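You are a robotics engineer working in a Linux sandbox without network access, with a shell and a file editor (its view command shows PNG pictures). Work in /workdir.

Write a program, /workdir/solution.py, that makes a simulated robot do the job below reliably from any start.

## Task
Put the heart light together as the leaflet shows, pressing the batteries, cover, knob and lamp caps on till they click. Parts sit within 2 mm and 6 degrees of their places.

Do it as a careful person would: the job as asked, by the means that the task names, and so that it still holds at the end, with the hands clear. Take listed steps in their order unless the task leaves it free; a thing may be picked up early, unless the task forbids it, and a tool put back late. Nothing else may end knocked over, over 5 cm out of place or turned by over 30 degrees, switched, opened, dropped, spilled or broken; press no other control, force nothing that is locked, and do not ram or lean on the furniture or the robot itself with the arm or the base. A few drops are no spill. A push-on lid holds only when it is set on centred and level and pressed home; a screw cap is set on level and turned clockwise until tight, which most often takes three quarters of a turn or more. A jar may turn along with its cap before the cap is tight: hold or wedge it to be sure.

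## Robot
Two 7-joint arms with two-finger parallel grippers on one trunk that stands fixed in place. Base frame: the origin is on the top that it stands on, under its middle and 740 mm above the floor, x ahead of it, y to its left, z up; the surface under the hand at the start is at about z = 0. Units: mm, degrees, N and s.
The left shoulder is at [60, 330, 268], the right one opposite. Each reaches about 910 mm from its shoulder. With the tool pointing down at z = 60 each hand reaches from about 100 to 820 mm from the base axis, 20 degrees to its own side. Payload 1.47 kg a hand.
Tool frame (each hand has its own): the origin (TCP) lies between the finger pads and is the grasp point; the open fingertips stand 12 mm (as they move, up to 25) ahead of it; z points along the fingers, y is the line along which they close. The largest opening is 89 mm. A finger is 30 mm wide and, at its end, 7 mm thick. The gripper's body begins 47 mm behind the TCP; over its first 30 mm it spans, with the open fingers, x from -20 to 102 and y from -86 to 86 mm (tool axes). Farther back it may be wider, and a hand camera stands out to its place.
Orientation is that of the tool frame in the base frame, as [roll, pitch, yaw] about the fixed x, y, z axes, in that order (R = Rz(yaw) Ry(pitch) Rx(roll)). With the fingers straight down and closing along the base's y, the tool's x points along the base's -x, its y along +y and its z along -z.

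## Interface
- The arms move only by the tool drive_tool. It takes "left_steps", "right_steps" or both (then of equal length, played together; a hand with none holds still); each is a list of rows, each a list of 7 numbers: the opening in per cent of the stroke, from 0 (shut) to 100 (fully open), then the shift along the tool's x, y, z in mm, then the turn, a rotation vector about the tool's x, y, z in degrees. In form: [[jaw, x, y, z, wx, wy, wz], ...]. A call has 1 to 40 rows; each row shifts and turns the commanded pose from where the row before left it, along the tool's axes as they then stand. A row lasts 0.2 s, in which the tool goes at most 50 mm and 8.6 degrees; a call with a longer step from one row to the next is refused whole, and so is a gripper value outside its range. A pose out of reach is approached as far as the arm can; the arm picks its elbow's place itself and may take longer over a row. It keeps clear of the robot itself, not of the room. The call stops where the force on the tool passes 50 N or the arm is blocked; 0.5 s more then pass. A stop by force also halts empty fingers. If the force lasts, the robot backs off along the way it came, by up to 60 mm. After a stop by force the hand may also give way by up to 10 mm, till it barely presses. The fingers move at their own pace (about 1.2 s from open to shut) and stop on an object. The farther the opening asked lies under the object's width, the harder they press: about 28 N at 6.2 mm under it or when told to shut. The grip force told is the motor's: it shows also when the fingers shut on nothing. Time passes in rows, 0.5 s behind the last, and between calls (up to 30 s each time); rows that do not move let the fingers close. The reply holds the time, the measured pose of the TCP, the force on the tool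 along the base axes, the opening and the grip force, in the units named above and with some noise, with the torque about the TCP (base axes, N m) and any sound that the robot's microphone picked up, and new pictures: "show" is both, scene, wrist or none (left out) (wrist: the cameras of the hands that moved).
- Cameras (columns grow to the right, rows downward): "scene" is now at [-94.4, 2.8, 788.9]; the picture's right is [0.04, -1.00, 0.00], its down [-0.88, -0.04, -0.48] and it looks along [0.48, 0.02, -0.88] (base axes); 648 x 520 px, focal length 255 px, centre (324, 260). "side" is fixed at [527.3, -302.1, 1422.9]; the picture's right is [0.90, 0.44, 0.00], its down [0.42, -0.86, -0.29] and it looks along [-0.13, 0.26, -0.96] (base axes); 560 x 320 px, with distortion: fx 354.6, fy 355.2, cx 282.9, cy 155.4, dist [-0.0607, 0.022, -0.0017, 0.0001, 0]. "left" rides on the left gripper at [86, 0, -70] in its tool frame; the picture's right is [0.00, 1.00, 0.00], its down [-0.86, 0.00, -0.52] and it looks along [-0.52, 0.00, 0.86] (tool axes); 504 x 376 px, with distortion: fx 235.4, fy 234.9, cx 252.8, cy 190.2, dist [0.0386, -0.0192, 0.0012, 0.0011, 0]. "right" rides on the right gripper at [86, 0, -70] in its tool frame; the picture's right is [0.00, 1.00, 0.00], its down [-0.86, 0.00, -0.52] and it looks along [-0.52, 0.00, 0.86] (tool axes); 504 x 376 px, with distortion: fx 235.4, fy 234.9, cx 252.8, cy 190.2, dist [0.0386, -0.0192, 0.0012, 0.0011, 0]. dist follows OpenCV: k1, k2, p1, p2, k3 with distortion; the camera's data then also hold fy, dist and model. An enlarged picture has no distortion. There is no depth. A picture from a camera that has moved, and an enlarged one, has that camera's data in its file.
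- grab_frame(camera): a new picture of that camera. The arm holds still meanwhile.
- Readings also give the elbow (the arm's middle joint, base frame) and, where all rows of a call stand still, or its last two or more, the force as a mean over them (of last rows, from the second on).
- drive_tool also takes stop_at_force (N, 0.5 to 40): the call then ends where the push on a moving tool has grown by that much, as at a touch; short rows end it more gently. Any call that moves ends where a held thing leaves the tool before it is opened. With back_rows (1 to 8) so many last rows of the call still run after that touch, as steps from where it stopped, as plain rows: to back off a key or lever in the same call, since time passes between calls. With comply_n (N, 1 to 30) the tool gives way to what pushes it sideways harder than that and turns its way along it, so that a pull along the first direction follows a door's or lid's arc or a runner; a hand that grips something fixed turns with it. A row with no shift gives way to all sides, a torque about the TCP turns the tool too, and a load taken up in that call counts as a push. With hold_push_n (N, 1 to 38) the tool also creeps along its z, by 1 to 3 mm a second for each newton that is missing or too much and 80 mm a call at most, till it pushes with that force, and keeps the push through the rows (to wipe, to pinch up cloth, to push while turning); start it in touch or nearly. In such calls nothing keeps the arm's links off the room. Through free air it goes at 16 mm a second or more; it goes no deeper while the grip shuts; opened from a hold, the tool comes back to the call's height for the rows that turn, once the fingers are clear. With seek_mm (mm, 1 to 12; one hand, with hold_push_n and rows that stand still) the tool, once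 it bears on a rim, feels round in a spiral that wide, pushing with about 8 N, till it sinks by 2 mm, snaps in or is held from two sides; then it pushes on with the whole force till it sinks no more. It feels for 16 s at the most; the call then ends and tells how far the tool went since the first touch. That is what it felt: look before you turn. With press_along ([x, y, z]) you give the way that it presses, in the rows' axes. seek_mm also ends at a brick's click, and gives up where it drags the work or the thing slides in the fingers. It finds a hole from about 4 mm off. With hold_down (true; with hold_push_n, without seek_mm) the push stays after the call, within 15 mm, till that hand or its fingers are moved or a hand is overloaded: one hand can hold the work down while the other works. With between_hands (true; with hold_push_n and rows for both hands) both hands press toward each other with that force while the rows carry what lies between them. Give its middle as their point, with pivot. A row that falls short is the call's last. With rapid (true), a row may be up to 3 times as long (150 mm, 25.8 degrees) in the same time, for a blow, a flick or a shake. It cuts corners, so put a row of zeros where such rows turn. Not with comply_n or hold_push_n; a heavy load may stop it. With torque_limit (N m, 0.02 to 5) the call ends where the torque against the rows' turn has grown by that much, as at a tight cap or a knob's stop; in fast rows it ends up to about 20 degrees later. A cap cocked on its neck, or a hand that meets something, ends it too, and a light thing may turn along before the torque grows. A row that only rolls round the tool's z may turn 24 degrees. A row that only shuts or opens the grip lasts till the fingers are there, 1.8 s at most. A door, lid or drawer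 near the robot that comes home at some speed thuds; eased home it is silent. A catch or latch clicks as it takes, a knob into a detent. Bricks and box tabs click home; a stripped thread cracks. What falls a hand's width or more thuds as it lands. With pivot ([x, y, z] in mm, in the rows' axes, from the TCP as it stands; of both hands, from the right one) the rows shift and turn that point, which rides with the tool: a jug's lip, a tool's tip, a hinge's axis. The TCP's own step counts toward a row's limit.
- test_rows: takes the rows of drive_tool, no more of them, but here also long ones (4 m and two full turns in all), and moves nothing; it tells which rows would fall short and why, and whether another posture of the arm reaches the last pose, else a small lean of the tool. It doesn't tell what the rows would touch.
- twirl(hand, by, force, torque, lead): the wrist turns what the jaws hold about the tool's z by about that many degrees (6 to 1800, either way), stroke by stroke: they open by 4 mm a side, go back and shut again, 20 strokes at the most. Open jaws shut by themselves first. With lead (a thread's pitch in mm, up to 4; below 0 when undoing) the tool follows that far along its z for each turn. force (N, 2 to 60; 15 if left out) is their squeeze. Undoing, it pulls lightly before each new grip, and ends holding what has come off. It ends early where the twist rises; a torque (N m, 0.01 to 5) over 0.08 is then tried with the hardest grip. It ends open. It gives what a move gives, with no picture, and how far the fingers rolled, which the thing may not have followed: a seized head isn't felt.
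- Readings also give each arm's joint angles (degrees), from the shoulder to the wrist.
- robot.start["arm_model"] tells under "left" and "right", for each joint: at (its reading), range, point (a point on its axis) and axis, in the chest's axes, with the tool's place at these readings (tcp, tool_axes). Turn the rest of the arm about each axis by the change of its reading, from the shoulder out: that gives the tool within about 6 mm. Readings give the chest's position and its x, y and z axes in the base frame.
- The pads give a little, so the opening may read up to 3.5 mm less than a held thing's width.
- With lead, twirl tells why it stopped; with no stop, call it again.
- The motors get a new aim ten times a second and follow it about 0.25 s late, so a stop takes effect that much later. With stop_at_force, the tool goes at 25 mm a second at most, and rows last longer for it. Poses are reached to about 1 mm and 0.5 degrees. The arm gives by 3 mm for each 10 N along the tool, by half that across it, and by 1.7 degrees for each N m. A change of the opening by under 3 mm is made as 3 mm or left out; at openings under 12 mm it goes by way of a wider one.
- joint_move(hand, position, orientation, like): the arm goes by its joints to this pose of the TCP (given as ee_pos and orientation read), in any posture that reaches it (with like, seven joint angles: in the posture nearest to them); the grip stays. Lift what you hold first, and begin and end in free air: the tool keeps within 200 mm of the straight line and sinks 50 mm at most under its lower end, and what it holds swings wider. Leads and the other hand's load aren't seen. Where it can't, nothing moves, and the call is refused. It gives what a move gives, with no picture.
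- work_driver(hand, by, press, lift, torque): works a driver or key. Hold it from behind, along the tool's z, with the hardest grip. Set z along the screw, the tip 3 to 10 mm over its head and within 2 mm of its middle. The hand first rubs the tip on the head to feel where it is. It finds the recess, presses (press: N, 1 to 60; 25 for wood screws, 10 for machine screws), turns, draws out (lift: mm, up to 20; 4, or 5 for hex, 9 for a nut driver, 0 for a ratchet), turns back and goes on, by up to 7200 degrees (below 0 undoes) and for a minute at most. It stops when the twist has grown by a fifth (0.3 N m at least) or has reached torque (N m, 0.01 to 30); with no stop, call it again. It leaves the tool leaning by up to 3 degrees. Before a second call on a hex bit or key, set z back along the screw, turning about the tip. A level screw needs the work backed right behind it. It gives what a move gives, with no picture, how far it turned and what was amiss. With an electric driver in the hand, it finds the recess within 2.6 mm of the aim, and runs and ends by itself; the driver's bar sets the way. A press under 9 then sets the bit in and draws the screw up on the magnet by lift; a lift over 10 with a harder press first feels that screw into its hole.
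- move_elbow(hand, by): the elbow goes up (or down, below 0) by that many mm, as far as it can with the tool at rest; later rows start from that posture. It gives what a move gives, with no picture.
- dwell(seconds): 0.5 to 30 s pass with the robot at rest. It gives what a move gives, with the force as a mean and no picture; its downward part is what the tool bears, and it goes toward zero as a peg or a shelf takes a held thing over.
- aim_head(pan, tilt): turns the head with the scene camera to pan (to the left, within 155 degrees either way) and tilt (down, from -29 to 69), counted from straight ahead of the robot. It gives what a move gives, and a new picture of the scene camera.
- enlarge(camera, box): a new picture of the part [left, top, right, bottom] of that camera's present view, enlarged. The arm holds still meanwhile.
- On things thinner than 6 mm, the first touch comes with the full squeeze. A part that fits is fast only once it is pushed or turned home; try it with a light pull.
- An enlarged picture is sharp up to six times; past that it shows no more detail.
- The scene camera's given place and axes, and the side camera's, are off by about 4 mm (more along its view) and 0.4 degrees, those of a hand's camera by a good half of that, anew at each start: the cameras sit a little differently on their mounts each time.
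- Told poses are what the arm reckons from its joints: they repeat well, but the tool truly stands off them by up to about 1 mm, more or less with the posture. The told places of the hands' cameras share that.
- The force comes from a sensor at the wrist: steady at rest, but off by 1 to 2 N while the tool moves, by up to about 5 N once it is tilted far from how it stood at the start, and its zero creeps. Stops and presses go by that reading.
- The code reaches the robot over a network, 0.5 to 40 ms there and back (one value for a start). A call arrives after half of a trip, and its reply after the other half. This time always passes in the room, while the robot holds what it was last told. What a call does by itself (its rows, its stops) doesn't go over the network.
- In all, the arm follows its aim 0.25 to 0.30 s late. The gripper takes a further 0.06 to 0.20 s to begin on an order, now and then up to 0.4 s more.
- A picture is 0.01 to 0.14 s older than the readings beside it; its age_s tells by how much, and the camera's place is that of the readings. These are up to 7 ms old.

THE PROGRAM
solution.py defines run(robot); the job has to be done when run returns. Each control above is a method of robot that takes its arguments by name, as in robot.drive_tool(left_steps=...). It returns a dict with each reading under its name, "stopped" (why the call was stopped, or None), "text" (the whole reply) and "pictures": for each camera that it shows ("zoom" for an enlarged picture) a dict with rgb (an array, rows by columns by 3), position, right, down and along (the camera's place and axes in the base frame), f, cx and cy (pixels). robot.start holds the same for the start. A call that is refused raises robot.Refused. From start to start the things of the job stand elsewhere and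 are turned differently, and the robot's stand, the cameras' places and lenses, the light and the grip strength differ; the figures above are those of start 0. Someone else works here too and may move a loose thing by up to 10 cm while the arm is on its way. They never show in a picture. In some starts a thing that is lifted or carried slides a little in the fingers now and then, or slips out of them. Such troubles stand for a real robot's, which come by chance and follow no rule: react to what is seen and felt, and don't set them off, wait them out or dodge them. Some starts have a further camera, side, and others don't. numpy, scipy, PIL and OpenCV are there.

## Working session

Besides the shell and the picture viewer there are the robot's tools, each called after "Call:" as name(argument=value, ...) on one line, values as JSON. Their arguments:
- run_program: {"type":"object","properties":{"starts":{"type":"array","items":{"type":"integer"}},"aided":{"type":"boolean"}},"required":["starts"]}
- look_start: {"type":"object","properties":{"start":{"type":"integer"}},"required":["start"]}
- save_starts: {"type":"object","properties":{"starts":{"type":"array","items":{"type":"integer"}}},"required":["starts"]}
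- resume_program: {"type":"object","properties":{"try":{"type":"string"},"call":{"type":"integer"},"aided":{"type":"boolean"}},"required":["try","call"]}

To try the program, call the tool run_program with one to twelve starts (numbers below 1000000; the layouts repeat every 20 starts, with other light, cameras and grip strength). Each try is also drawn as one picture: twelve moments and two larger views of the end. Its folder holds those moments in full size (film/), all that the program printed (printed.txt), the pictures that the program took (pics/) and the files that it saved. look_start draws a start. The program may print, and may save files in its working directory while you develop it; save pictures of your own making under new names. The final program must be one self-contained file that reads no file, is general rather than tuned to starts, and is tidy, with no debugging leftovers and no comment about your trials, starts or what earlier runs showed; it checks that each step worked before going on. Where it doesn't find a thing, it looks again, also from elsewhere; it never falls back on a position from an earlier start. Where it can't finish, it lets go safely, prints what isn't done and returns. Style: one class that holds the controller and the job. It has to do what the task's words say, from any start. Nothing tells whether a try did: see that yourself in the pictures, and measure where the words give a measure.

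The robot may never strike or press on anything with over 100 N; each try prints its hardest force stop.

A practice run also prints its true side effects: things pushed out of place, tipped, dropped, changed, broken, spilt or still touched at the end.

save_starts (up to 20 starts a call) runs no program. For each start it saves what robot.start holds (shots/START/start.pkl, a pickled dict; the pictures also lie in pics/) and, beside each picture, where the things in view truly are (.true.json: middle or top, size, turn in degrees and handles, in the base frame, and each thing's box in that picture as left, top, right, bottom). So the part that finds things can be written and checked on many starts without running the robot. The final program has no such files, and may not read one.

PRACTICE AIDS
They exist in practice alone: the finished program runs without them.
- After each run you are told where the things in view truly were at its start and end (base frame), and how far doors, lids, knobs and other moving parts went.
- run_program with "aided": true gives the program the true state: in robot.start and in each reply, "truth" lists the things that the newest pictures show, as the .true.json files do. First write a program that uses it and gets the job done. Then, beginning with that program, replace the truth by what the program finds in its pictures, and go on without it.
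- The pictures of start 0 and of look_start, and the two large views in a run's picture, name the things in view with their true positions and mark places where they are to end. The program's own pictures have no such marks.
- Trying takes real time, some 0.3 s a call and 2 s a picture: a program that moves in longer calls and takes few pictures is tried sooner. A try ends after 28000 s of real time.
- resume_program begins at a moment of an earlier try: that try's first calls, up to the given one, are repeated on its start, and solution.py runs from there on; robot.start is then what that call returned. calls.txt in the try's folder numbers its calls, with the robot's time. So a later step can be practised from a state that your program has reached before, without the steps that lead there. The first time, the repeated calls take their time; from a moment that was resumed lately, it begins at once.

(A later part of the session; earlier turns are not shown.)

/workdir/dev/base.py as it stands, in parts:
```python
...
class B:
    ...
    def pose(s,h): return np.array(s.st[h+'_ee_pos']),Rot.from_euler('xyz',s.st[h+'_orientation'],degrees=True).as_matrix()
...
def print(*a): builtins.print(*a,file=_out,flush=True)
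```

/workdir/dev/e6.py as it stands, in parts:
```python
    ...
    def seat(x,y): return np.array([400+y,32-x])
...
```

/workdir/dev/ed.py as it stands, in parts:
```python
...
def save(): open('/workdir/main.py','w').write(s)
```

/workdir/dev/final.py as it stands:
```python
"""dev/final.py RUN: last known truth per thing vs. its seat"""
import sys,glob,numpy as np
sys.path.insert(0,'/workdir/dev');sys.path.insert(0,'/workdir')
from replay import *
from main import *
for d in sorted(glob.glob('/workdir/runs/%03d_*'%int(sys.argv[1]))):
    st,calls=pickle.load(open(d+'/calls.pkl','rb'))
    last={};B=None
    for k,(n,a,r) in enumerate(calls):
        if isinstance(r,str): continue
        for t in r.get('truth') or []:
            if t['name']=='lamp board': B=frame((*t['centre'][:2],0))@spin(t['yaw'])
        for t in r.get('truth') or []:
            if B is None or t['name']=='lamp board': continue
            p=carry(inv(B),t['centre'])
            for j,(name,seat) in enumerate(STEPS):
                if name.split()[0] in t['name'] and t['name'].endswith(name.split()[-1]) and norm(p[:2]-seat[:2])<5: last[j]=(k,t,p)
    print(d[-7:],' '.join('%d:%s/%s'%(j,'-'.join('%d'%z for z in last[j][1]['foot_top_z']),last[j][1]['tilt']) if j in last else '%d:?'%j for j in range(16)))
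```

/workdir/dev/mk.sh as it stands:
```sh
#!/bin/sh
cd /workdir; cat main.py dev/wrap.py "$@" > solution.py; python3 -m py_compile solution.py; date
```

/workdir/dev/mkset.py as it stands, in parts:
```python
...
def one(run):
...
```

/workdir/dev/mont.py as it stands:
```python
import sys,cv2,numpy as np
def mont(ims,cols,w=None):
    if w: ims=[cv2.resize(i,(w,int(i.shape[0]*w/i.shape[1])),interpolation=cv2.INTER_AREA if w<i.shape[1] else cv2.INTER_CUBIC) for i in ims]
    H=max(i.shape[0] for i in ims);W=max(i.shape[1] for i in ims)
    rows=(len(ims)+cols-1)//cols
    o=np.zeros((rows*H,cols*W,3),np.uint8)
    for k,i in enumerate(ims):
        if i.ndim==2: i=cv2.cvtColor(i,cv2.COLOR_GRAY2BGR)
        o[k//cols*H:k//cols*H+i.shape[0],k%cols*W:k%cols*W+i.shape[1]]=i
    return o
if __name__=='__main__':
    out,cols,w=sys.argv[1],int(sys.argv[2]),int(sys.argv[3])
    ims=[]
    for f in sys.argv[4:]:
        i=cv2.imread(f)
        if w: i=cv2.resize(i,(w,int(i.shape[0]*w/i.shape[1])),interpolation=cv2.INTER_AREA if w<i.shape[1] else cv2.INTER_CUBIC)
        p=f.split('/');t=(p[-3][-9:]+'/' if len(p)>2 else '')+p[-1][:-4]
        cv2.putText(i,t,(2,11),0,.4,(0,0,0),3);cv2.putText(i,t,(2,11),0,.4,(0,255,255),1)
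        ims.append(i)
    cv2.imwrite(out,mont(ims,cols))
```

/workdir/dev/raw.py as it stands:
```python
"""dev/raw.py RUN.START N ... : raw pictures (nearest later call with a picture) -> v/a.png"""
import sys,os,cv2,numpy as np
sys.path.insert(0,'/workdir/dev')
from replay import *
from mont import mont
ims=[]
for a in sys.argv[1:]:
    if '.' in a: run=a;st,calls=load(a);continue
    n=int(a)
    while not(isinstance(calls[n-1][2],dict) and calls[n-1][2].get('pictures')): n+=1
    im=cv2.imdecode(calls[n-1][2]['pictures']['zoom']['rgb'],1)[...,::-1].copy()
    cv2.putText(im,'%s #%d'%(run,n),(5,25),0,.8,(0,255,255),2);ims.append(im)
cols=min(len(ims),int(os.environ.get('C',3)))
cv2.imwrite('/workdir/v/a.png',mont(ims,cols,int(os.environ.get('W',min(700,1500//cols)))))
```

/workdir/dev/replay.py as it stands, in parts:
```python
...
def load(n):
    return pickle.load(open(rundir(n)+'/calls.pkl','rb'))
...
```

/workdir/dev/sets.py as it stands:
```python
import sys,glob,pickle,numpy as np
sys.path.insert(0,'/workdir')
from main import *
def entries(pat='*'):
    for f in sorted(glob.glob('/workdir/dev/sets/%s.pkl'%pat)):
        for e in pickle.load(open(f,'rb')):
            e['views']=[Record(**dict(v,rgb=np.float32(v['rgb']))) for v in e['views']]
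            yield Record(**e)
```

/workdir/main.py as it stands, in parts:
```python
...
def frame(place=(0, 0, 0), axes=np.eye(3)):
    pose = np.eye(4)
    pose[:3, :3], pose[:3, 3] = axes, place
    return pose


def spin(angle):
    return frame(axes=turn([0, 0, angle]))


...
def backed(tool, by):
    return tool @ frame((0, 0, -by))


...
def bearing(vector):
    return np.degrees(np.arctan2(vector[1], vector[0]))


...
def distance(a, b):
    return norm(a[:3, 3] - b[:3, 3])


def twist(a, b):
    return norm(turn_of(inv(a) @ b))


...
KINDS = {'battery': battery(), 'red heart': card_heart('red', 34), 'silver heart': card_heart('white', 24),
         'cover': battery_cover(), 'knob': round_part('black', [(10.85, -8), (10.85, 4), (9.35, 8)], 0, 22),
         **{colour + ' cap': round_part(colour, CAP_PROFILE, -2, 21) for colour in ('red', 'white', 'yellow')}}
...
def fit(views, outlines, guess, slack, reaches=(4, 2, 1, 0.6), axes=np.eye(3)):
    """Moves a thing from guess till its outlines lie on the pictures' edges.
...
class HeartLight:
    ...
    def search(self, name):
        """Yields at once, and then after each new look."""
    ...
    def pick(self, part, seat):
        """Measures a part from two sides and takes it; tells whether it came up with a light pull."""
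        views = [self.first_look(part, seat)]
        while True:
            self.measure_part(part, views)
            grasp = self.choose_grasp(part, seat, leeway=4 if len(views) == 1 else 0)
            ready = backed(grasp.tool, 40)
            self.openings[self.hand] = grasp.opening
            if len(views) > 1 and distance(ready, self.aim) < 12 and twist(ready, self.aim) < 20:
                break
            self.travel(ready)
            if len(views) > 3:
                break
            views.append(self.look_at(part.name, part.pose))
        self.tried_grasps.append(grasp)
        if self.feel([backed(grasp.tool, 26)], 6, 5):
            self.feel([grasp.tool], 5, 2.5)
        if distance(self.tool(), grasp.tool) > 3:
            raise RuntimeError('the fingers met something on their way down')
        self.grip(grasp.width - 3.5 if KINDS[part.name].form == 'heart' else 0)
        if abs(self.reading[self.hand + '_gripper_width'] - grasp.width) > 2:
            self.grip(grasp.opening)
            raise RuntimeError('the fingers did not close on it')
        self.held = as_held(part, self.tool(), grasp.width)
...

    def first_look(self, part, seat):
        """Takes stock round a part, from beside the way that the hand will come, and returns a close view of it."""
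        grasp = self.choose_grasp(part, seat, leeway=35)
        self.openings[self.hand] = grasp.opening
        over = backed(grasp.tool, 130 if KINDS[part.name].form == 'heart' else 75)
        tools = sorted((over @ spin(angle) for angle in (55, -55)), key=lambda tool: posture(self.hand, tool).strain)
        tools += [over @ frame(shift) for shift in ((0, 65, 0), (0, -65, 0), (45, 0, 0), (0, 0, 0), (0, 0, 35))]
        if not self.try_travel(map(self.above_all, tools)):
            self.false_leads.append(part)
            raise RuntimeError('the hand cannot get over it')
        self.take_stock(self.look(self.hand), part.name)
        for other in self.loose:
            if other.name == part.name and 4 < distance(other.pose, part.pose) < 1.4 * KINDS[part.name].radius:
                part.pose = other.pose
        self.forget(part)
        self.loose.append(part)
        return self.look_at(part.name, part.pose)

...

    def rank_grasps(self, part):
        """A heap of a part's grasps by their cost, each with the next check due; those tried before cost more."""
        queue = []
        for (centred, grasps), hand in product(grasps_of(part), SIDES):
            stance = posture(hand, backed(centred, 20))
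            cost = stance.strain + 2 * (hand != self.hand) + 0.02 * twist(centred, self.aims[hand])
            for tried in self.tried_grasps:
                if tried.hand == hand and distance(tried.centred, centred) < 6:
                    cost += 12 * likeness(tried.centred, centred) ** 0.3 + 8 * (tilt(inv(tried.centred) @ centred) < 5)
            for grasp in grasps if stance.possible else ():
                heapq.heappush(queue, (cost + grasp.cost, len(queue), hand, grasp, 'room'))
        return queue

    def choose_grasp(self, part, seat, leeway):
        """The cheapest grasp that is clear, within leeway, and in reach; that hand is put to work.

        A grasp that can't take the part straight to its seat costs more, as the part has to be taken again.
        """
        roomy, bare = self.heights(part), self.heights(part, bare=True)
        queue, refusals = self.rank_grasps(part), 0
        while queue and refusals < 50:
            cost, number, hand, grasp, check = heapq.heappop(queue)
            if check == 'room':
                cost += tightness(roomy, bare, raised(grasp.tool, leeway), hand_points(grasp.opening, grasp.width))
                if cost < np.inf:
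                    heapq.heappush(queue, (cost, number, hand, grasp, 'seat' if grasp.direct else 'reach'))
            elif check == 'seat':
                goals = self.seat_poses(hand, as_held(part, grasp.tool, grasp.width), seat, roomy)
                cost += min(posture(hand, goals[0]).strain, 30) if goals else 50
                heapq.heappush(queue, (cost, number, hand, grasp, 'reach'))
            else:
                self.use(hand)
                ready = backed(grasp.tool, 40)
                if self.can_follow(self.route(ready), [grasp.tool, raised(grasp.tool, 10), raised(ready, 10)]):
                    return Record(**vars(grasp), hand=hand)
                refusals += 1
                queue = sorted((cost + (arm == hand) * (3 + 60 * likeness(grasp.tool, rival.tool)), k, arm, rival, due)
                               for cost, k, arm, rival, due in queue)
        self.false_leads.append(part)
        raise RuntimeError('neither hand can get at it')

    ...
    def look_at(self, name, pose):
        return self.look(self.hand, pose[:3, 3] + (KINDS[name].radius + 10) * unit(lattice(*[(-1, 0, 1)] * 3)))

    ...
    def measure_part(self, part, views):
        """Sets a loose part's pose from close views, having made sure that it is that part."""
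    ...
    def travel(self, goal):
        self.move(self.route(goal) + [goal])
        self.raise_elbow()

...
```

```bash
cd /workdir && sed -n 1,30p runs/025_start95/out.txt | cut -c1-250; sed -n 72,84p runs/025_start95/out.txt | cut -c1-250; python3 dev/raw.py 25.95 67 72 83 88; cat dev/reg.py | head -40; cat dev/mkset.py
```

```text
      #1 0.8 drive l  [384.4, 71.4, 369.6] [-179.8, -0.2, -179.8] F [-0.5, -0.1, 0.2] w 88.7 0.1 q [46, -11, -7, 106, -1, 85, -140] 
      #2 4.2 joint l  [351.3, 574.2, 350.0] [179.8, 0.1, 39.8] F [0.0, 0.5, 0.0] w 88.7 0.0 q [-37, -18, -1, 116, 0, 83, 0] 
      #3 5.5 drive r  [400.0, -274.6, 369.8] [180.0, 0.2, -179.9] F [-0.1, 0.1, 0.5] w 88.7 0.0 q [70, -38, -40, 116, -24, 93, -145] 
      #4 9.1 joint r  [350.6, -573.9, 349.6] [179.9, 0.0, -40.2] F [-0.1, 0.1, 0.2] w 88.7 0.0 q [-38, -19, -1, 116, 0, 82, 0] 
 * find_board <pose=[-97.8  -9.7 786.4] h-98.8 t153.6 n=6> -> <pose=[406.11 -76.32   0.02] h-90.9 t0.0 score=0.61>
 * take_stock <pose=[-97.8  -9.7 786.4] h-98.8 t153.6 n=7> red heart silver heart -> None
     loose red(111,229) yellow(163,172) yellow(464,345) white(193,115) white(287,285) battery(285,361) battery(364,347) red_heart(439,187)
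 * take_stock <pose=[-97.8  -9.7 786.4] h-98.8 t153.6 n=8> red heart silver heart -> None
     loose red(501,-518) yellow(271,-339) white(310,-375) knob(371,-536) red(111,229) yellow(163,172) yellow(464,345) white(193,115) white(287,285) battery(285,361) battery(364,347) red_heart(439,187) silver_heart(423,-344)
      #10 16.2 drive r  [416.2, -98.2, 151.5] [-179.7, 0.1, -63.7] F [0.2, 0.4, 0.7] w 88.7 0.1 q [-30, -6, 63, 133, 7, 49, 91] 
      #13 20.6 drive r  [422.2, -57.3, 150.0] [179.8, 0.0, 51.3] F [0.0, 0.7, 0.3] w 88.7 0.1 q [-28, 6, 66, 127, -7, 50, -8] 
      #16 25.1 drive r  [381.5, -70.9, 150.1] [-179.8, 0.1, 166.1] F [-0.2, 0.5, 0.2] w 88.7 0.1 q [-22, -9, 60, 135, 10, 49, -135] 
 * find_board <pose=[ 454.25 -175.66  220.2 ] h-153.7 t148.9 n=11> [9, 9, 6 ..6] -> <pose=[396.07 -71.31  -2.02] h-90.6 t0.1 score=0.88>
 * find_board <pose=[475.78  10.2  218.85] h-38.7 t149.0 n=14> [9, 9, 6 ..6] -> <pose=[400.03 -69.39  -1.84] h-90.8 t0.1 score=0.93>
 * find_board <pose=[297.75 -50.08 218.8 ] h76.1 t148.9 n=17> [9, 9, 6 ..6] -> <pose=[396.49 -67.24  -1.6 ] h-90.8 t0.3 score=0.95>
 * calibrate  -> None
     board [397.43 -69.35   0.  ] h-90.7 t0.0 score 0.95 [ 85.2   -2.26 -70.41]
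      #19 33.7 drive r  [352.7, -574.1, 350.4] [179.9, 0.0, -39.7] F [0.2, 0.6, 0.2] w 88.7 0.0 q [-87, -25, 37, 115, 14, 85, -14] 
      #21 39.1 drive l  [416.0, -49.4, 147.4] [-179.9, -0.2, 50.5] F [0.1, 0.3, -0.2] w 88.7 0.0 q [-5, 25, 58, 111, -26, 57, 115] 
      #24 43.5 drive l  [408.5, -91.9, 150.2] [179.8, 0.0, -64.9] F [0.2, 0.2, 0.4] w 88.7 0.0 q [-7, 45, 74, 102, -46, 70, 15] 
      #25 45.3 move_ l  [408.0, -92.2, 150.5] [179.8, 0.1, -64.9] F [0.1, -0.2, 0.1] w 88.7 0.0 q [49, 19, 1, 105, 0, 55, -14] 
      #28 49.7 drive l  [372.1, -69.9, 150.5] [180.0, 0.1, -179.8] F [0.1, 0.3, -0.1] w 88.7 0.0 q [35, 12, 17, 115, -4, 52, -124] 
 * find_board <pose=[470.42  16.03 217.3 ] h-39.5 t149.2 n=22> [9, 9, 6 ..6] -> <pose=[395.69 -71.87   1.29] h-90.4 t0.4 score=0.92>
 * find_board <pose=[ 444.24 -169.6   219.96] h-154.9 t148.9 n=26> [9, 9, 6 ..6] -> <pose=[395.61 -68.71   1.09] h-90.5 t0.6 score=0.93>
 * find_board <pose=[286.64 -69.94 219.95] h90.2 t148.9 n=29> [9, 9, 6 ..6] -> <pose=[398.73 -69.89   1.21] h-90.4 t0.5 score=0.94>
 * calibrate  -> None
     board [396.74 -70.25   0.  ] h-90.3 t0.0 score 0.94 [ 87.56  -0.01 -68.14]
 * survey  -> None
     leaflet [579. -78.   0.] h0.0 t0.0
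 * find battery [-0.40, 18.70, 30.60] -> <name=battery pose=[364.4  347.11  11.2 ] h90.0 t0.0>
 * find battery [-0.40, -7.30, 30.60] -> <name=battery pose=[270.4  362.39  11.2 ] h9.5 t0.0>
 * choose_grasp <name=battery pose=[270.4  362.39  11.2 ] h9.5 t0.0> [-0.40, -7.30, 30.60] -> <tool=[270.4  362.39  33.07] h9.5 t180.0 direct=True cost=1.17 hand=left>
      #65 107.5 drive l  [269.1, 362.5, 105.7] [179.7, -0.1, -45.7] F [-0.5, 0.3, 0.1] w 26.9 0.0 q [4, -48, -17, 175, -16, 53, -43] 
 * take_stock <pose=[330.43 300.17 173.99] h-135.6 t149.0 n=66> battery -> None
     loose white(279,288) battery(272,361) yellow(455,350) red(501,-518) yellow(271,-339) white(310,-375) knob(371,-536) red(111,229) yellow(163,172) white(193,115) red_heart(439,187) silver_heart(423,-344)
 * measure_part <name=battery pose=[272.33 361.45  13.75] h-173.7 t7.1> [<pose=[330.43 300.17 173.99] h-135.6 t149.0 n=67>] -> <pose=[272.33 361.45  11.58] h6.3 t7.1 score=0.95>
      #69 111.4 drive l  [350.1, 574.2, 350.9] [179.7, -0.2, 40.2] F [-0.3, 0.4, 0.2] w 26.9 0.1 q [-18, -20, -17, 116, -5, 83, 5] 
 * choose_grasp <name=battery pose=[272.33 361.45  13.75] h-173.7 t7.1> [-0.40, -7.30, 30.60] -> <tool=[270.07 357.75  35.19] h6.3 t168.6 direct=True cost=13.74 hand=right>
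      #71 119.8 drive r  [265.5, 351.5, 74.1] [-171.1, -7.1, 6.1] F [-0.1, 0.0, 1.0] w 26.0 0.0 q [-74, -65, 124, 68, 53, 60, 43] 
 * measure_part <name=battery pose=[270.   364.     5.27] h9.4 t0.2> [<pose=[330.43 300.17 173.99] h-135.6 t149.0 n=67>, <pose=[341.9  350.95 154.01] h-82.8 t154.6 n=72>] -> <pose=[270.   364.     5.09] h-170.6 t15.1 score=0.55>
 ! choose_grasp neither hand can get at it
 ! pick neither hand can get at it
      #73 121.7 drive r  [265.8, 351.2, 75.0] [-171.1, -7.1, 6.1] F [0.0, -0.1, 1.2] w 26.0 0.0 q [-74, -65, 124, 68, 53, 60, 43] 
"""dev/reg.py RUN... : current fit_part vs recorded results"""
import sys,time,os;sys.path.insert(0,'/workdir/dev')
from sets import *
from multiprocessing import Pool
np.set_printoptions(precision=1,suppress=True,linewidth=200)
def one(run):
    n=0;t=time.process_time()
    for e in entries(run):
        if not e.score: continue
        f=fit_part(e.name,e.guess,e.views);n+=1
        p=grounded(e.name,f.pose);ax=0 if e.name=='battery' else 2
        a=angle_between(p[:3,ax],e.pose[:3,ax]);a=min(a,180-a) if ax==0 else a
        if distance(p,e.pose)>(1 if len(e.views)>1 else 4) or a>5: print(run,e.views[-1].n,e.name,len(e.views),'%.2f>%.2f'%(e.score,f.score),e.pose[:3,3],p[:3,3],round(a),flush=True)
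    return n,round(time.process_time()-t)
runs=[os.path.basename(f)[:-4] for r in sys.argv[1:] for f in sorted(glob.glob('/workdir/dev/sets/%s.*pkl'%r))]
print(Pool(2).map(one,runs,1))
"""dev/mkset.py RUN : saves all measure_part calls (inputs, results) of a run to dev/sets/"""
import sys,glob,pickle,os,io,contextlib,copy,numpy as np
sys.path.insert(0,'/workdir/dev')
from replay import *
from multiprocessing import Pool
def one(run):
    g=module(open(rundir(run)+'/solution.py').read());H=g['HeartLight'];m0=H.measure_part;out=[]
    def mp(self,part,views):
        e=dict(run=run,name=part.name,guess=part.pose.copy(),views=[dict(vars(v),rgb=np.uint8(v.rgb)) for v in views],pose=None,score=0)
        e['ground']=float(self.ground[g['map_cells'](g['carry'](part.pose,g['lattice']((-12,0,12),(-12,0,12),(0,))))].min())
        out.append(e);r=m0(self,part,views);e.update(pose=part.pose.copy(),score=r.score);return r
    H.measure_part=mp
    with contextlib.redirect_stdout(io.StringIO()):
        try: g['run'](Replay(run))
        except End as e: pass
    pickle.dump(out,open('/workdir/dev/sets/%s.pkl'%run,'wb'));return len(out)
if __name__=='__main__':
    os.makedirs('/workdir/dev/sets',exist_ok=True)
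    runs=['%s.%s'%(sys.argv[1],d.split('start')[1]) for d in glob.glob('/workdir/runs/%03d_*'%int(sys.argv[1]))]
    print(Pool(2).map(one,runs))
```

View /workdir/v/a.png

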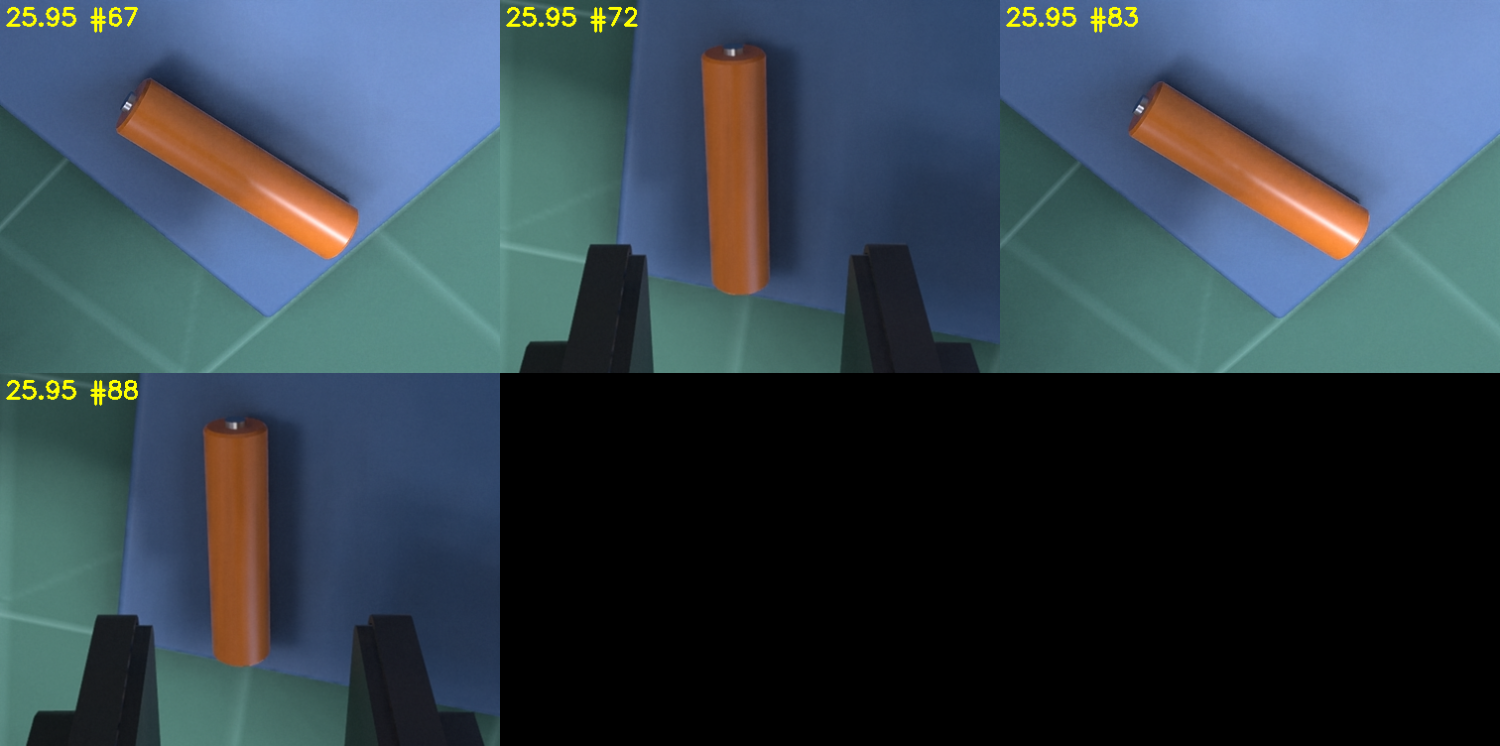

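```bash
cd /workdir; cat dev/sets.py; cat > dev/q1.py <<'EOF'
import sys;sys.path.insert(0,'/workdir/dev')
import mkset
mkset.one('25.95')
from sets import *
np.set_printoptions(precision=2,suppress=True,linewidth=200)
from replay import load
st,calls=load('25.95')
for t in calls[66][2]['truth']:
    if 'battery' in t['name']: print(t)
for e in entries('25.95'):
    if len({v.camera for v in e.views})>1:
        for v in e.views:
            g=frame((273,364,11.2))@spin(9)
            f=fit([v],[KINDS['battery'].outline],g,(4,4,0.01,0.01,0.01,10))
            f2=fit([v],[KINDS['battery'].outline],g,(4,4,3,10,10,10))
            print(v.camera,v.n,f.pose[:3,3],bearing(f.pose[:3,0]),round(f.score,2),'| free',f2.pose[:3,3],f2.pose[:3,0],round(f2.score,2))
        f=fit(e.views,[KINDS['battery'].outline],g,(4,4,3,10,10,10));print('both',f.pose[:3,3],f.score)
EOF
python3 dev/q1.py
```

```text
import sys,glob,pickle,numpy as np
sys.path.insert(0,'/workdir')
from main import *
def entries(pat='*'):
    for f in sorted(glob.glob('/workdir/dev/sets/%s.pkl'%pat)):
        for e in pickle.load(open(f,'rb')):
            e['views']=[Record(**dict(v,rgb=np.float32(v['rgb']))) for v in e['views']]
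            yield Record(**e)
{'name': 'orange battery', 'centre': [416.0, -70.0, 31.0], 'size': [44.0, 10.0, 11.0], 'yaw': -91.0, 'tilt': 9, 'foot_top_z': [25.0, 37.0]}
{'name': 'orange battery', 'centre': [273.0, 363.0, 11.0], 'size': [44.0, 10.0, 11.0], 'yaw': 9.0, 'tilt': 9, 'foot_top_z': [5.0, 17.0]}
{'name': 'pink battery cover', 'centre': [280.0, -500.0, 21.0], 'size': [59.0, 53.0, 30.0], 'yaw': -50.0, 'tilt': 0, 'foot_top_z': [6.0, 36.0]}
left 67 [273.11 361.74  11.2 ] 9.384827190386046 0.98 | free [272.31 361.49  11.47] [0.99 0.11 0.12] 0.95
right 72 [272.95 363.64  11.2 ] 9.071464308913479 0.97 | free [273.35 363.55  12.23] [0.99 0.15 0.03] 0.97
both [270.21 363.92   5.55] 0.5733567251561029
left 83 [273.08 361.82  11.2 ] 9.409257439890219 0.99 | free [272.26 361.59  11.41] [0.99 0.11 0.12] 0.96
right 88 [272.89 363.6   11.2 ] 9.083870777561527 0.97 | free [273.31 363.51  12.23] [0.99 0.15 0.03] 0.97
both [270.39 363.81   6.07] 0.5482532655026013
```

```bash
cd /workdir && cat > dev/q2.py <<'EOF'
import glob,re
tot=0
for f in sorted(glob.glob('/workdir/runs/02[2-5]_*/out.txt')+glob.glob('/workdir/runs/019_*/out.txt')):
    seq=[]
    for l in open(f):
        if l.startswith(' * find '): seq=[];name=l.split('[')[0][8:]+re.search(r'pose=(\[.*?\])',l).group(1)
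        if l.startswith(' * choose_grasp'): seq.append(l.rstrip()[-7:].split('=')[1][0].upper())
        if l.startswith(' * measure_part'): seq.append(l.rstrip()[-5:-1]+'z'+re.findall(r'pose=\[(.*?)\]',l)[0].split()[2])
        if l.startswith((' * pick',' ! pick')):
            tot+=1
            if 'L' in seq and 'R' in seq: print(f[14:-8],name,' '.join(seq),l[:50] if '!' in l else '')
print(tot)
EOF
python3 dev/q2.py
```

```text
019_start24 battery [275.87 293.82  11.2 ] L 0.93z10.44 R 0.89z11.27 R 
019_start31 white cap [ 269.03 -241.16   16.  ] R 0.90z16.07 R 0.91z16. L 0.98z16. L 
019_start31 white cap [228.11 276.33  16.  ] L 0.99z16. R 0.98z16. L 0.98z16. R 0.98z16. R 
019_start33 battery [192.7  385.18  11.2 ] L 0.99z11.67 L 0.91z11.32 R 0.91z11.6 R 0.90z11.66 R 
019_start33 yellow cap [269.79 427.8   16.  ] R 0.95z15.48 L 0.99z13.76 L 
019_start38 white cap [223.87 300.36  16.  ] L 0.92z10. R 0.99z10. R 0.91z10. R 
019_start41 battery [170.26   9.98   5.17] R 1.00z6.17 L 0.91z5.58 R 0.90z5.59 R 
019_start42 battery [244.26 339.96  11.2 ] L 0.92z12.93 L 0.94z11.69 R 0.77z11.9 R 0.77z12.52 R 
019_start42 yellow cap [202.65 352.08  16.  ] R 0.92z16. L 0.87z16. L 0.84z16. L 0.87z16. L 
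019_start42 yellow cap [ 46.46 197.96  10.  ] R 0.97z10. L 0.91z10. R 0.99z10. R 0.98z10. R 
019_start46 yellow cap [ 216.37 -315.3    16.  ] L 0.98z16. R 0.90z16. L 0.95z16. L 
019_start46 yellow cap [ 139.01 -380.53   10.  ] R 0.69z10.17 R 0.92z10.27 L 0.97z10.27 R 0.99z10.27 R 
019_start46 yellow cap [170.18 -20.54   9.46] L 0.97z10.47 R 0.90z10.83 R 0.90z10.85 R 
019_start46 yellow cap [170.21 -19.93  10.06] L 0.96z10.43 L 0.93z10.68 R 0.99z10.5 R 
019_start46 yellow cap [170.82 -20.23  10.67] R 0.78z13.37 L 0.58z13.75 L  ! pick the fingers did not close on it

019_start46 yellow cap [169.91 -20.29  11.47] R 0.97z10.87 L 0.92z10.79 L 
019_start46 yellow cap [169.86 -20.09   9.49] L 0.97z10.45 R 0.99z11.09 R 0.96z11.19 R 
019_start54 yellow cap [350.06 160.34  17.75] R 0.96z16. L 0.67z11.88 L 
022_start68 battery [290.61 374.6    5.2 ] L 0.99z11.36 R 0.91z11.32 R 
022_start70 yellow cap [199.67 -30.09  12.17] R 0.94z10.57 L 0.74z10.81 L 
022_start71 battery [285.26 422.7    5.2 ] L 0.96z7.61 R 0.89z5.24 L 0.91z5.28 L 
022_start73 battery [192.53 385.53  11.2 ] L 1.00z11.87 L 0.96z11.27 R 0.88z11.21 R 
022_start73 yellow cap [267.74 429.11  16.  ] R 0.97z13.66 L 0.97z13.78 L 
022_start74 white cap [ 213.93 -307.13   16.  ] L 0.99z16.38 R 0.90z16. L 0.86z16. R 0.87z16. L  ! pick the fingers met something on their way dow
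022_start74 white cap [ 213.18 -304.5    16.  ] R 0.98z16. L 0.98z16. R 0.87z16. L 0.85z16. R 
022_start81 yellow cap [273.48  29.62  10.  ] L 0.93z32.76 R 0.89z33.09 R  ! pick the fingers met something on their way dow
022_start81 yellow cap [282.98  26.05  16.  ] R 0.93z33.08 L 0.78z32.85 L 
022_start81 yellow cap [270.6    6.23  16.  ] L 0.88z32.64 R 0.65z25. R  ! pick the fingers met something on their way dow
022_start82 battery [244.49 340.74  11.2 ] L 0.93z13.07 R 0.91z11.65 R 0.90z11.58 R 0.86z11.56 R 
022_start82 white cap [ 194.81 -262.47   16.  ] L 0.93z16. R 0.95z16. L 0.93z16. R 0.97z16. L  ! pick the fingers met something on their way dow
022_start82 white cap [ 192.21 -262.39   16.  ] R 0.98z16. L 0.96z16. R 0.98z16. L 0.98z16. L 
022_start82 yellow cap [209.28 341.26  16.  ] R 0.99z16.05 L 0.95z16. L 0.96z16. L 0.92z16. L 
022_start86 yellow cap [ 39.35 200.7   10.  ] R 0.98z10. L 0.95z10. R 0.99z10. R 
023_start1002 battery [237.22 331.7   11.2 ] L 0.97z12.38 L 0.95z11.78 R 0.77z11.93 R 0.78z11.99 R 
023_start1002 red cap [ 78.52 221.68  10.  ] L 0.86z10.44 R 0.86z10.4 R 
023_start1002 yellow cap [201.37 352.15  16.  ] L 0.99z16. L 0.98z16. R 0.91z16. R 0.93z16. R 
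023_start1006 yellow cap [ 215.46 -313.4    16.  ] L 0.98z16. R 0.98z16. L 0.96z16. R 0.93z16. L  ! pick the fingers met something on their way dow
023_start1006 yellow cap [ 214.61 -315.05   16.  ] R 0.99z16. L 0.96z16. R 0.94z16. L 0.89z16. R 
023_start75 battery [271.01 364.04  11.2 ] L 0.96z13.5 R 0.94z11.28 L 0.88z11.38 L 
023_start78 red cap [ 73.85 207.94  10.  ] L 0.98z10. R 0.94z10. R 
023_start78 white cap [222.89 299.96  16.  ] L 0.91z11.6 R  ! pick it is not where it was seen

023_start84 battery [275.66 293.1   11.2 ] L 0.96z10.53 R 0.96z11.31 R 
023_start85 white cap [ 274.81 -322.85   16.  ] R 0.90z16. L 0.83z12.82 L 0.85z12.97 L 0.88z13.06 L 
025_start1006 yellow cap [ 36.81 200.93  10.  ] R 0.99z10. L 0.97z10. R 0.94z10. R 
025_start88 battery [291.24 373.08   5.2 ] L 0.99z11.43 R 0.90z11.33 R 
025_start90 yellow cap [201.02 -30.28  13.31] R 0.94z10.6 L 0.89z11.27 L 
025_start91 battery [285.76 422.46   5.2 ] L 0.94z7.56 R 0.99z5.19 L 0.94z5.18 L 
025_start93 battery [192.56 383.99  11.2 ] L 1.00z11.74 L 0.98z11.21 R 0.92z11.4 R 
025_start93 red cap [170.57  19.7    9.9 ] R 0.96z10. L 0.92z10. L 
025_start95 battery [270.4  362.39  11.2 ] L 0.95z13.75 R 0.55z5.27  ! pick neither hand can get at it

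025_start95 battery [272.13 363.39  11.2 ] L 0.96z13.67 R 0.60z5.32  ! pick neither hand can get at it

025_start97 red cap [200.07 -19.43  10.61] R 0.94z10. L 0.83z10. L 
025_start98 white cap [213.74 290.76  10.  ] L 0.90z10.31 R 0.98z10. R 0.94z10. R 
971
```

```bash
cd /workdir && grep -n "find white cap" runs/022_start74/out.txt | cut -c1-150; awk '/find white cap.*213.93/{f=1} f{print; n++} n>48{exit}' runs/022_start74/out.txt | cut -c1-235 | grep -v "loose\|take_stock" | sed 's/<name=white cap //; s/\[<pose.*>\] ->/->/'
```

```text
379: * find white cap [35.80, -37.94, 42.70] -> <name=white cap pose=[94.71 75.78 10.  ] h90.0 t0.0>
417: * find white cap [78.54, 51.55, 42.70] -> <name=white cap pose=[283.57 281.57  16.  ] h180.0 t0.0>
428: * find white cap [78.54, 51.55, 42.70] -> <name=white cap pose=[231.98 245.43  16.  ] h180.0 t0.0>
466: * find white cap [-35.80, -37.94, 42.70] -> <name=white cap pose=[ 237.16 -511.03   16.  ] h180.0 t0.0>
504: * find white cap [-78.54, 51.55, 42.70] -> <name=white cap pose=[ 306.96 -387.06   16.  ] h90.0 t0.0>
515: * find white cap [-78.54, 51.55, 42.70] -> <name=white cap pose=[ 213.93 -307.13   16.  ] h119.1 t0.0>
557: * find white cap [-78.54, 51.55, 42.70] -> <name=white cap pose=[ 213.18 -304.5    16.  ] h90.0 t0.0>
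607: * find white cap [-78.54, 51.55, 42.70] -> <name=white cap pose=[309.88  90.13  15.04] h-84.9 t0.7>
 * find white cap [-78.54, 51.55, 42.70] -> pose=[ 213.93 -307.13   16.  ] h119.1 t0.0>
      #411 585.7 drive r  [351.0, -575.4, 349.4] [180.0, 0.0, -39.9] F [0.2, -0.6, 0.3] w 36.7 0.1 q [-21, -19, -15, 116, -5, 83, 4] 
 * choose_grasp pose=[ 213.93 -307.13   16.  ] h119.1 t0.0> [-78.54, 51.55, 42.70] -> <tool=[ 213.93 -307.13   34.98] h-90.9 t180.0 direct=True cost=1.17 hand=left>
      #413 test left hand would fall short: row 30 (row 30: the arm would meet the other arm; short by 28.0 mm and 6.0 degrees; no clear posture reaches the last pose from here; it does with the tool turned by [-8.0,
      #415 592.9 drive l  [213.1, -307.3, 111.5] [179.8, 0.3, -36.3] F [0.1, -0.4, 0.9] w 36.4 0.1 q [-85, -46, 152, 72, 22, 65, 28] 
 * measure_part pose=[ 213.07 -305.97   16.38] h63.4 t0.0> -> <pose=[ 213.07 -305.97   16.38] h0.0 t0.0 score=0.99>
      #418 test left hand would fall short: row 10 (row 10: the arm would meet the other arm; short by 38.0 mm and 0.0 degrees; another posture of the arm reaches the last pose)
      #419 test left hand would fall short: row 5 (row 5: the arm would meet the other arm; short by 30.0 mm and 0.0 degrees; another posture of the arm reaches the last pose)
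      #420 test left hand would fall short: row 16 (row 16: the arm would meet the other arm; short by 40.0 mm and 0.0 degrees; another posture of the arm reaches the last pose)
      #421 test left hand would fall short: row 6, 9 (row 6: the arm would meet the other arm; short by 3.0 mm and 3.0 degrees; another posture of the arm reaches the last pose)
      #423 600.8 drive l  [347.2, 576.0, 349.0] [179.8, -0.1, 40.4] F [-0.2, -0.1, 0.4] w 36.4 0.1 q [-123, 61, 127, 111, -47, 108, 45] 
      #424 602.3 move_ l  [346.9, 575.5, 348.8] [179.9, -0.1, 40.5] F [0.2, -0.5, 0.6] w 36.4 0.0 q [-175, 25, 144, 116, -14, 84, 13] 
 * choose_grasp pose=[ 213.07 -305.97   16.38] h63.4 t0.0> [-78.54, 51.55, 42.70] -> <tool=[ 219.22 -303.92   34.33] h18.4 t162.0 direct=False cost=55.57 hand=right>
      #426 606.1 drive r  [230.8, -299.7, 72.5] [-179.9, 18.1, 18.3] F [0.2, -0.6, 0.7] w 36.7 0.1 q [7, -29, 4, 170, 0, 56, -6] 
 * measure_part pose=[ 212.24 -305.23   16.  ] h63.4 t0.0> -> <pose=[ 212.24 -305.23   14.26] h0.0 t0.0 score
      #429 610.1 drive r  [351.4, -574.8, 350.4] [-179.8, 0.2, -40.0] F [0.1, -0.2, 0.3] w 36.7 0.1 q [-21, -19, -15, 115, -4, 83, 4] 
      #430 test left hand would fall short: row 33 (row 33: the arm would meet the robot's body; short by 9.0 mm and 0.0 degrees; another posture of the arm reaches the last pose)
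 * choose_grasp pose=[ 212.24 -305.23   16.  ] h63.4 t0.0> [-78.54, 51.55, 42.70] -> <tool=[ 212.24 -305.23   34.98] h-26.6 t180.0 direct=True cost=1.17 hand=left>
      #432 617.5 drive l  [209.5, -305.3, 74.6] [-179.9, 0.4, -26.5] F [0.0, -0.1, 0.6] w 36.4 0.0 q [-100, -45, 175, 76, 4, 58, 47] 
 * measure_part pose=[ 212.47 -305.17   16.  ] h63.4 t0.0> [<pose=[ 280.57 -356.87  178.8 ] h-126.2 t148.3 n=417>, <pose=[ 328.21 -269.48  112.07] h-71.6 t130.6 n=427>, <pose=[ 284.37 -343.03  141.76] h-116.4 t148.2 n=4
      #434 test left hand would fall short: row 12 (row 12: the arm would meet the other arm; short by 39.0 mm and 0.0 degrees; another posture of the arm reaches the last pose)
      #435 test left hand would fall short: row 4 (row 4: the arm would meet the other arm; short by 38.0 mm and 0.0 degrees; another posture of the arm reaches the last pose)
      #436 test left hand would fall short: row 18 (row 18: the arm would meet the other arm; short by 36.0 mm and 0.0 degrees; another posture of the arm reaches the last pose)
      #437 test left hand would fall short: row 9 (row 9: the arm would meet the other arm; short by 36.0 mm and 0.0 degrees; another posture of the arm reaches the last pose)
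      #438 test left hand would fall short: row 17, 18, 19, 20, 21, 22, 24 (row 17: the arm would meet the robot's body; short by 0.0 mm and 3.0 degrees; no clear posture reaches the last pose from here; it does with
      #440 627.8 drive l  [351.8, 575.4, 347.8] [-179.9, -0.1, 39.9] F [0.0, -0.2, 0.5] w 36.4 0.0 q [-128, 55, 126, 112, -43, 103, 41] 
      #441 629.2 move_ l  [351.8, 574.4, 347.8] [-179.9, -0.1, 39.9] F [0.4, -0.2, 0.8] w 36.4 0.2 q [-168, 26, 140, 115, -16, 85, 16] 
 * choose_grasp pose=[ 212.47 -305.17   16.  ] h63.4 t0.0> [-78.54, 51.55, 42.70] -> <tool=[ 215.01 -304.33   35.19] h18.4 t162.0 direct=False cost=58.77 hand=right>
      #443 633.0 drive r  [226.7, -300.0, 73.2] [179.8, 18.1, 18.4] F [0.1, -0.7, 0.5] w 36.7 0.0 q [8, -30, 5, 171, 0, 57, -6] 
 * measure_part pose=[ 212.54 -305.2    16.  ] h63.4 t0.0> [<pose=[ 280.57 -356.87  178.8 ] h-126.2 t148.3 n=417>, <pose=[ 328.21 -269.48  112.07] h-71.6 t130.6 n=427>, <pose=[ 284.37 -343.03  141.76] h-116.4 t148.2 n=4
      #446 639.9 drive r  [351.0, -574.9, 349.4] [-179.9, 0.3, -39.8] F [0.2, -0.5, 0.5] w 36.7 0.0 q [-21, -19, -15, 115, -4, 83, 4] 
 * choose_grasp pose=[ 212.54 -305.2    16.  ] h63.4 t0.0> [-78.54, 51.55, 42.70] -> <tool=[ 212.54 -305.2    34.98] h-86.6 t180.0 direct=True cost=1.17 hand=left>
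      #448 647.0 drive l  [213.1, -306.0, 77.2] [-179.7, -0.2, -86.4] F [0.0, -0.1, 0.4] w 36.4 0.1 q [-97, -45, 170, 76, 7, 58, -13] 
      #449 648.4 drive l {'stop_at_force': 6} [212.5, -305.2, 61.4] [179.9, -0.2, -86.9] F [0.3, -0.5, 0.4] w 36.4 0.0 q [-100, -46, 175, 77, 4, 56, -12] 
      #450 651.1 drive l {'stop_at_force': 5} [212.7, -305.4, 60.9] [179.9, -0.2, -86.9] F [0.1, -0.3, 0.5] w 36.4 0.1 q [-100, -46, 175, 77, 4, 56, -12] 
 ! pick the fingers met something on their way down
      #451 651.9 drive l  [212.5, -305.2, 69.8] [179.9, -0.2, -86.9] F [0.1, -0.3, 0.3] w 36.4 0.0 q [-99, -45, 174, 76, 4, 57, -13] 
      #453 653.9 drive l  [212.8, -305.9, 190.4] [179.8, 0.1, -86.8] F [0.2, -0.4, 0.6] w 36.7 0.0 q [-85, -43, 149, 65, 21, 76, -20] 
 * find white cap [-78.54, 51.55, 42.70] -> pose=[ 213.18 -304.5    16.  ] h90.0 t0.0>
      #455 test left hand would fall short: row 9, 10, 12 (row 9: the arm would meet the other arm; short by 6.0 mm and 4.0 degrees; no clear posture reaches the last pose from here; it does with the tool turned by [
      #456 test left hand would fall short: row 10, 13 (row 10: the arm would meet the other arm; short by 4.0 mm and 3.0 degrees; another posture of the arm reaches the last pose)
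      #458 661.5 drive l  [351.4, 573.4, 352.6] [179.9, -0.1, 39.9] F [0.1, -0.2, 0.7] w 36.4 0.0 q [-126, 57, 126, 111, -44, 105, 43] 
      #459 662.9 move_ l  [351.3, 572.6, 353.0] [-179.9, -0.1, 39.8] F [0.1, -0.4, 0.7] w 36.7 0.0 q [-172, 25, 143, 115, -15, 85, 14] 
 * choose_grasp pose=[ 213.18 -304.5    16.  ] h90.0 t0.0> [-78.54, 51.55, 42.70] -> <tool=[ 219.44 -302.82   33.95] h15.0 t162.0 direct=False cost=55.57 hand=right>
      #462 667.2 drive r  [241.9, -297.2, 104.7] [-165.2, 10.3, 71.2] F [0.3, -0.2, 0.1] w 36.7 0.1 q [16, -32, -5, 166, -4, 64, -54] 
```

```bash
cd /workdir && cp main.py dev/main_025.py && cat > e_tmp.py <<'EOF'
from dev.ed import *
rep('''        """Measures a part from two sides and takes it; tells whether it came up with a light pull."""
        views = [self.first_look(part, seat)]
        while True:
            self.measure_part(part, views)
            grasp = self.choose_grasp(part, seat, leeway=4 if len(views) == 1 else 0)
            ready = backed(grasp.tool, 40)
            self.openings[self.hand] = grasp.opening
            if len(views) > 1 and distance(ready, self.aim) < 12 and twist(ready, self.aim) < 20:
                break
            self.travel(ready)
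            if len(views) > 3:
                break
            views.append(self.look_at(part.name, part.pose))
        self.tried_grasps.append(grasp)
''', '''        """Takes a part; tells whether it came up with a light pull."""
        grasp = self.approach(part, seat)
        self.tried_grasps.append(grasp)
''')
rep('''    def first_look(self, part, seat):
        """Takes stock round a part, from beside the way that the hand will come, and returns a close view of it."""
        grasp = self.choose_grasp(part, seat, leeway=35)
        self.openings[self.hand] = grasp.opening
''', '''    def approach(self, part, seat):
        """Brings a hand over a part, measures it from two sides, and returns the grasp that the hand is ready for.

        The two arms don't quite agree on where they are, so the measuring begins anew after a change of hands.
        """
        views, arrivals = [], 0
        while arrivals < 4:
            leeway = (35, 4, 0)[min(len(views), 2)]
            grasp = self.choose_grasp(part, seat, leeway, change_cost=2 if arrivals < 2 else 100)
            ready = backed(grasp.tool, 40)
            self.openings[self.hand] = grasp.opening
            if not views or views[0].camera != self.hand:
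                views, arrivals = [self.first_look(part, grasp)], arrivals + 1
            elif len(views) > 1 and distance(ready, self.aim) < 12 and twist(ready, self.aim) < 20:
                return grasp
            else:
                self.travel(ready)
                if len(views) > 3:
                    return grasp
                views.append(self.look_at(part.name, part.pose))
            self.measure_part(part, views)
        self.false_leads.append(part)
        raise RuntimeError('neither hand can get at it')

    def first_look(self, part, grasp):
        """Takes stock round a part, from beside the way that the hand will come, and returns a close view of it."""
''')
rep('''    def rank_grasps(self, part):''', '''    def rank_grasps(self, part, change_cost):''')
rep('''cost = stance.strain + 2 * (hand != self.hand)''', '''cost = stance.strain + change_cost * (hand != self.hand)''')
rep('''    def choose_grasp(self, part, seat, leeway):''', '''    def choose_grasp(self, part, seat, leeway, change_cost):''')
rep('''self.rank_grasps(part), 0''', '''self.rank_grasps(part, change_cost), 0''')
rep('''        A grasp that can't take the part straight to its seat costs more, as the part has to be taken again.
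''', '''        A change of hands costs extra, and so does a grasp that can't take the part straight to its seat.
''')
save()
EOF
python3 e_tmp.py && sh dev/mk.sh && awk 'length>120' main.py; python3 -m pyflakes main.py 2>&1 | head; python3 dev/final.py 25
```

```text
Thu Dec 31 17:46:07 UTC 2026
python3.13: No module named pyflakes
art1006 0:25-37/9 1:26-37/176 2:22-27/0 3:27-32/0 4:22-52/0 5:25-41/0 6:33-53/0 7:33-53/0 8:33-53/0 9:33-53/0 10:33-53/0 11:33-53/0 12:33-53/0 13:33-53/0 14:33-53/0 15:?
start88 0:26-37/2 1:24-38/25 2:22-27/0 3:27-32/0 4:22-52/0 5:25-41/0 6:33-53/0 7:33-53/0 8:33-53/0 9:33-53/0 10:33-53/0 11:33-53/0 12:? 13:33-53/0 14:33-53/0 15:33-53/0
start89 0:25-37/9 1:25-37/9 2:22-27/0 3:27-32/0 4:22-52/0 5:25-41/0 6:33-53/0 7:33-53/0 8:33-53/0 9:33-53/0 10:33-53/0 11:33-53/0 12:? 13:33-53/0 14:33-53/0 15:33-53/0
start90 0:24-38/26 1:25-37/9 2:22-27/0 3:27-32/0 4:22-52/0 5:25-41/0 6:33-53/0 7:33-53/0 8:33-53/0 9:33-53/0 10:33-53/0 11:33-53/0 12:33-53/0 13:33-53/0 14:33-53/0 15:?
start91 0:24-38/155 1:25-37/171 2:22-27/0 3:27-32/0 4:22-52/0 5:25-41/0 6:33-53/0 7:33-53/0 8:33-53/0 9:33-53/0 10:33-53/0 11:33-53/0 12:? 13:33-53/0 14:33-53/0 15:33-53/0
start92 0:24-38/27 1:24-39/45 2:22-27/0 3:27-32/0 4:22-52/0 5:25-41/0 6:33-53/0 7:33-53/0 8:33-53/0 9:33-53/0 10:33-53/0 11:33-53/0 12:33-53/0 13:33-53/0 14:33-53/0 15:?
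start93 0:25-37/9 1:25-37/9 2:22-27/0 3:27-32/0 4:22-52/0 5:25-41/0 6:33-53/0 7:33-53/0 8:33-53/0 9:33-53/0 10:33-53/0 11:33-53/0 12:? 13:33-53/0 14:33-53/0 15:33-53/0
start95 0:25-37/9 1:? 2:? 3:? 4:? 5:? 6:? 7:? 8:? 9:? 10:? 11:? 12:? 13:? 14:? 15:?
start96 0:24-38/27 1:25-37/7 2:22-27/0 3:27-32/0 4:22-52/0 5:25-41/0 6:33-53/0 7:33-53/0 8:33-53/0 9:33-53/0 10:33-53/0 11:33-53/0 12:33-53/0 13:? 14:33-53/0 15:33-53/0
start97 0:25-38/16 1:26-37/3 2:22-27/0 3:27-32/0 4:22-52/0 5:25-41/0 6:33-53/0 7:33-53/0 8:33-53/0 9:33-53/0 10:33-53/0 11:33-53/0 12:33-53/0 13:? 14:33-53/0 15:33-53/0
start98 0:25-37/9 1:25-37/10 2:22-27/0 3:27-32/0 4:22-52/0 5:25-41/0 6:33-53/0 7:33-53/0 8:33-53/0 9:33-53/0 10:33-53/0 11:33-53/0 12:33-53/0 13:33-53/0 14:? 15:33-53/0
start99 0:25-37/9 1:25-37/9 2:22-27/0 3:27-32/0 4:22-52/0 5:25-41/0 6:33-53/0 7:33-53/0 8:33-53/0 9:33-53/0 10:33-53/0 11:33-53/0 12:33-53/0 13:33-53/0 14:33-53/0 15:?
```

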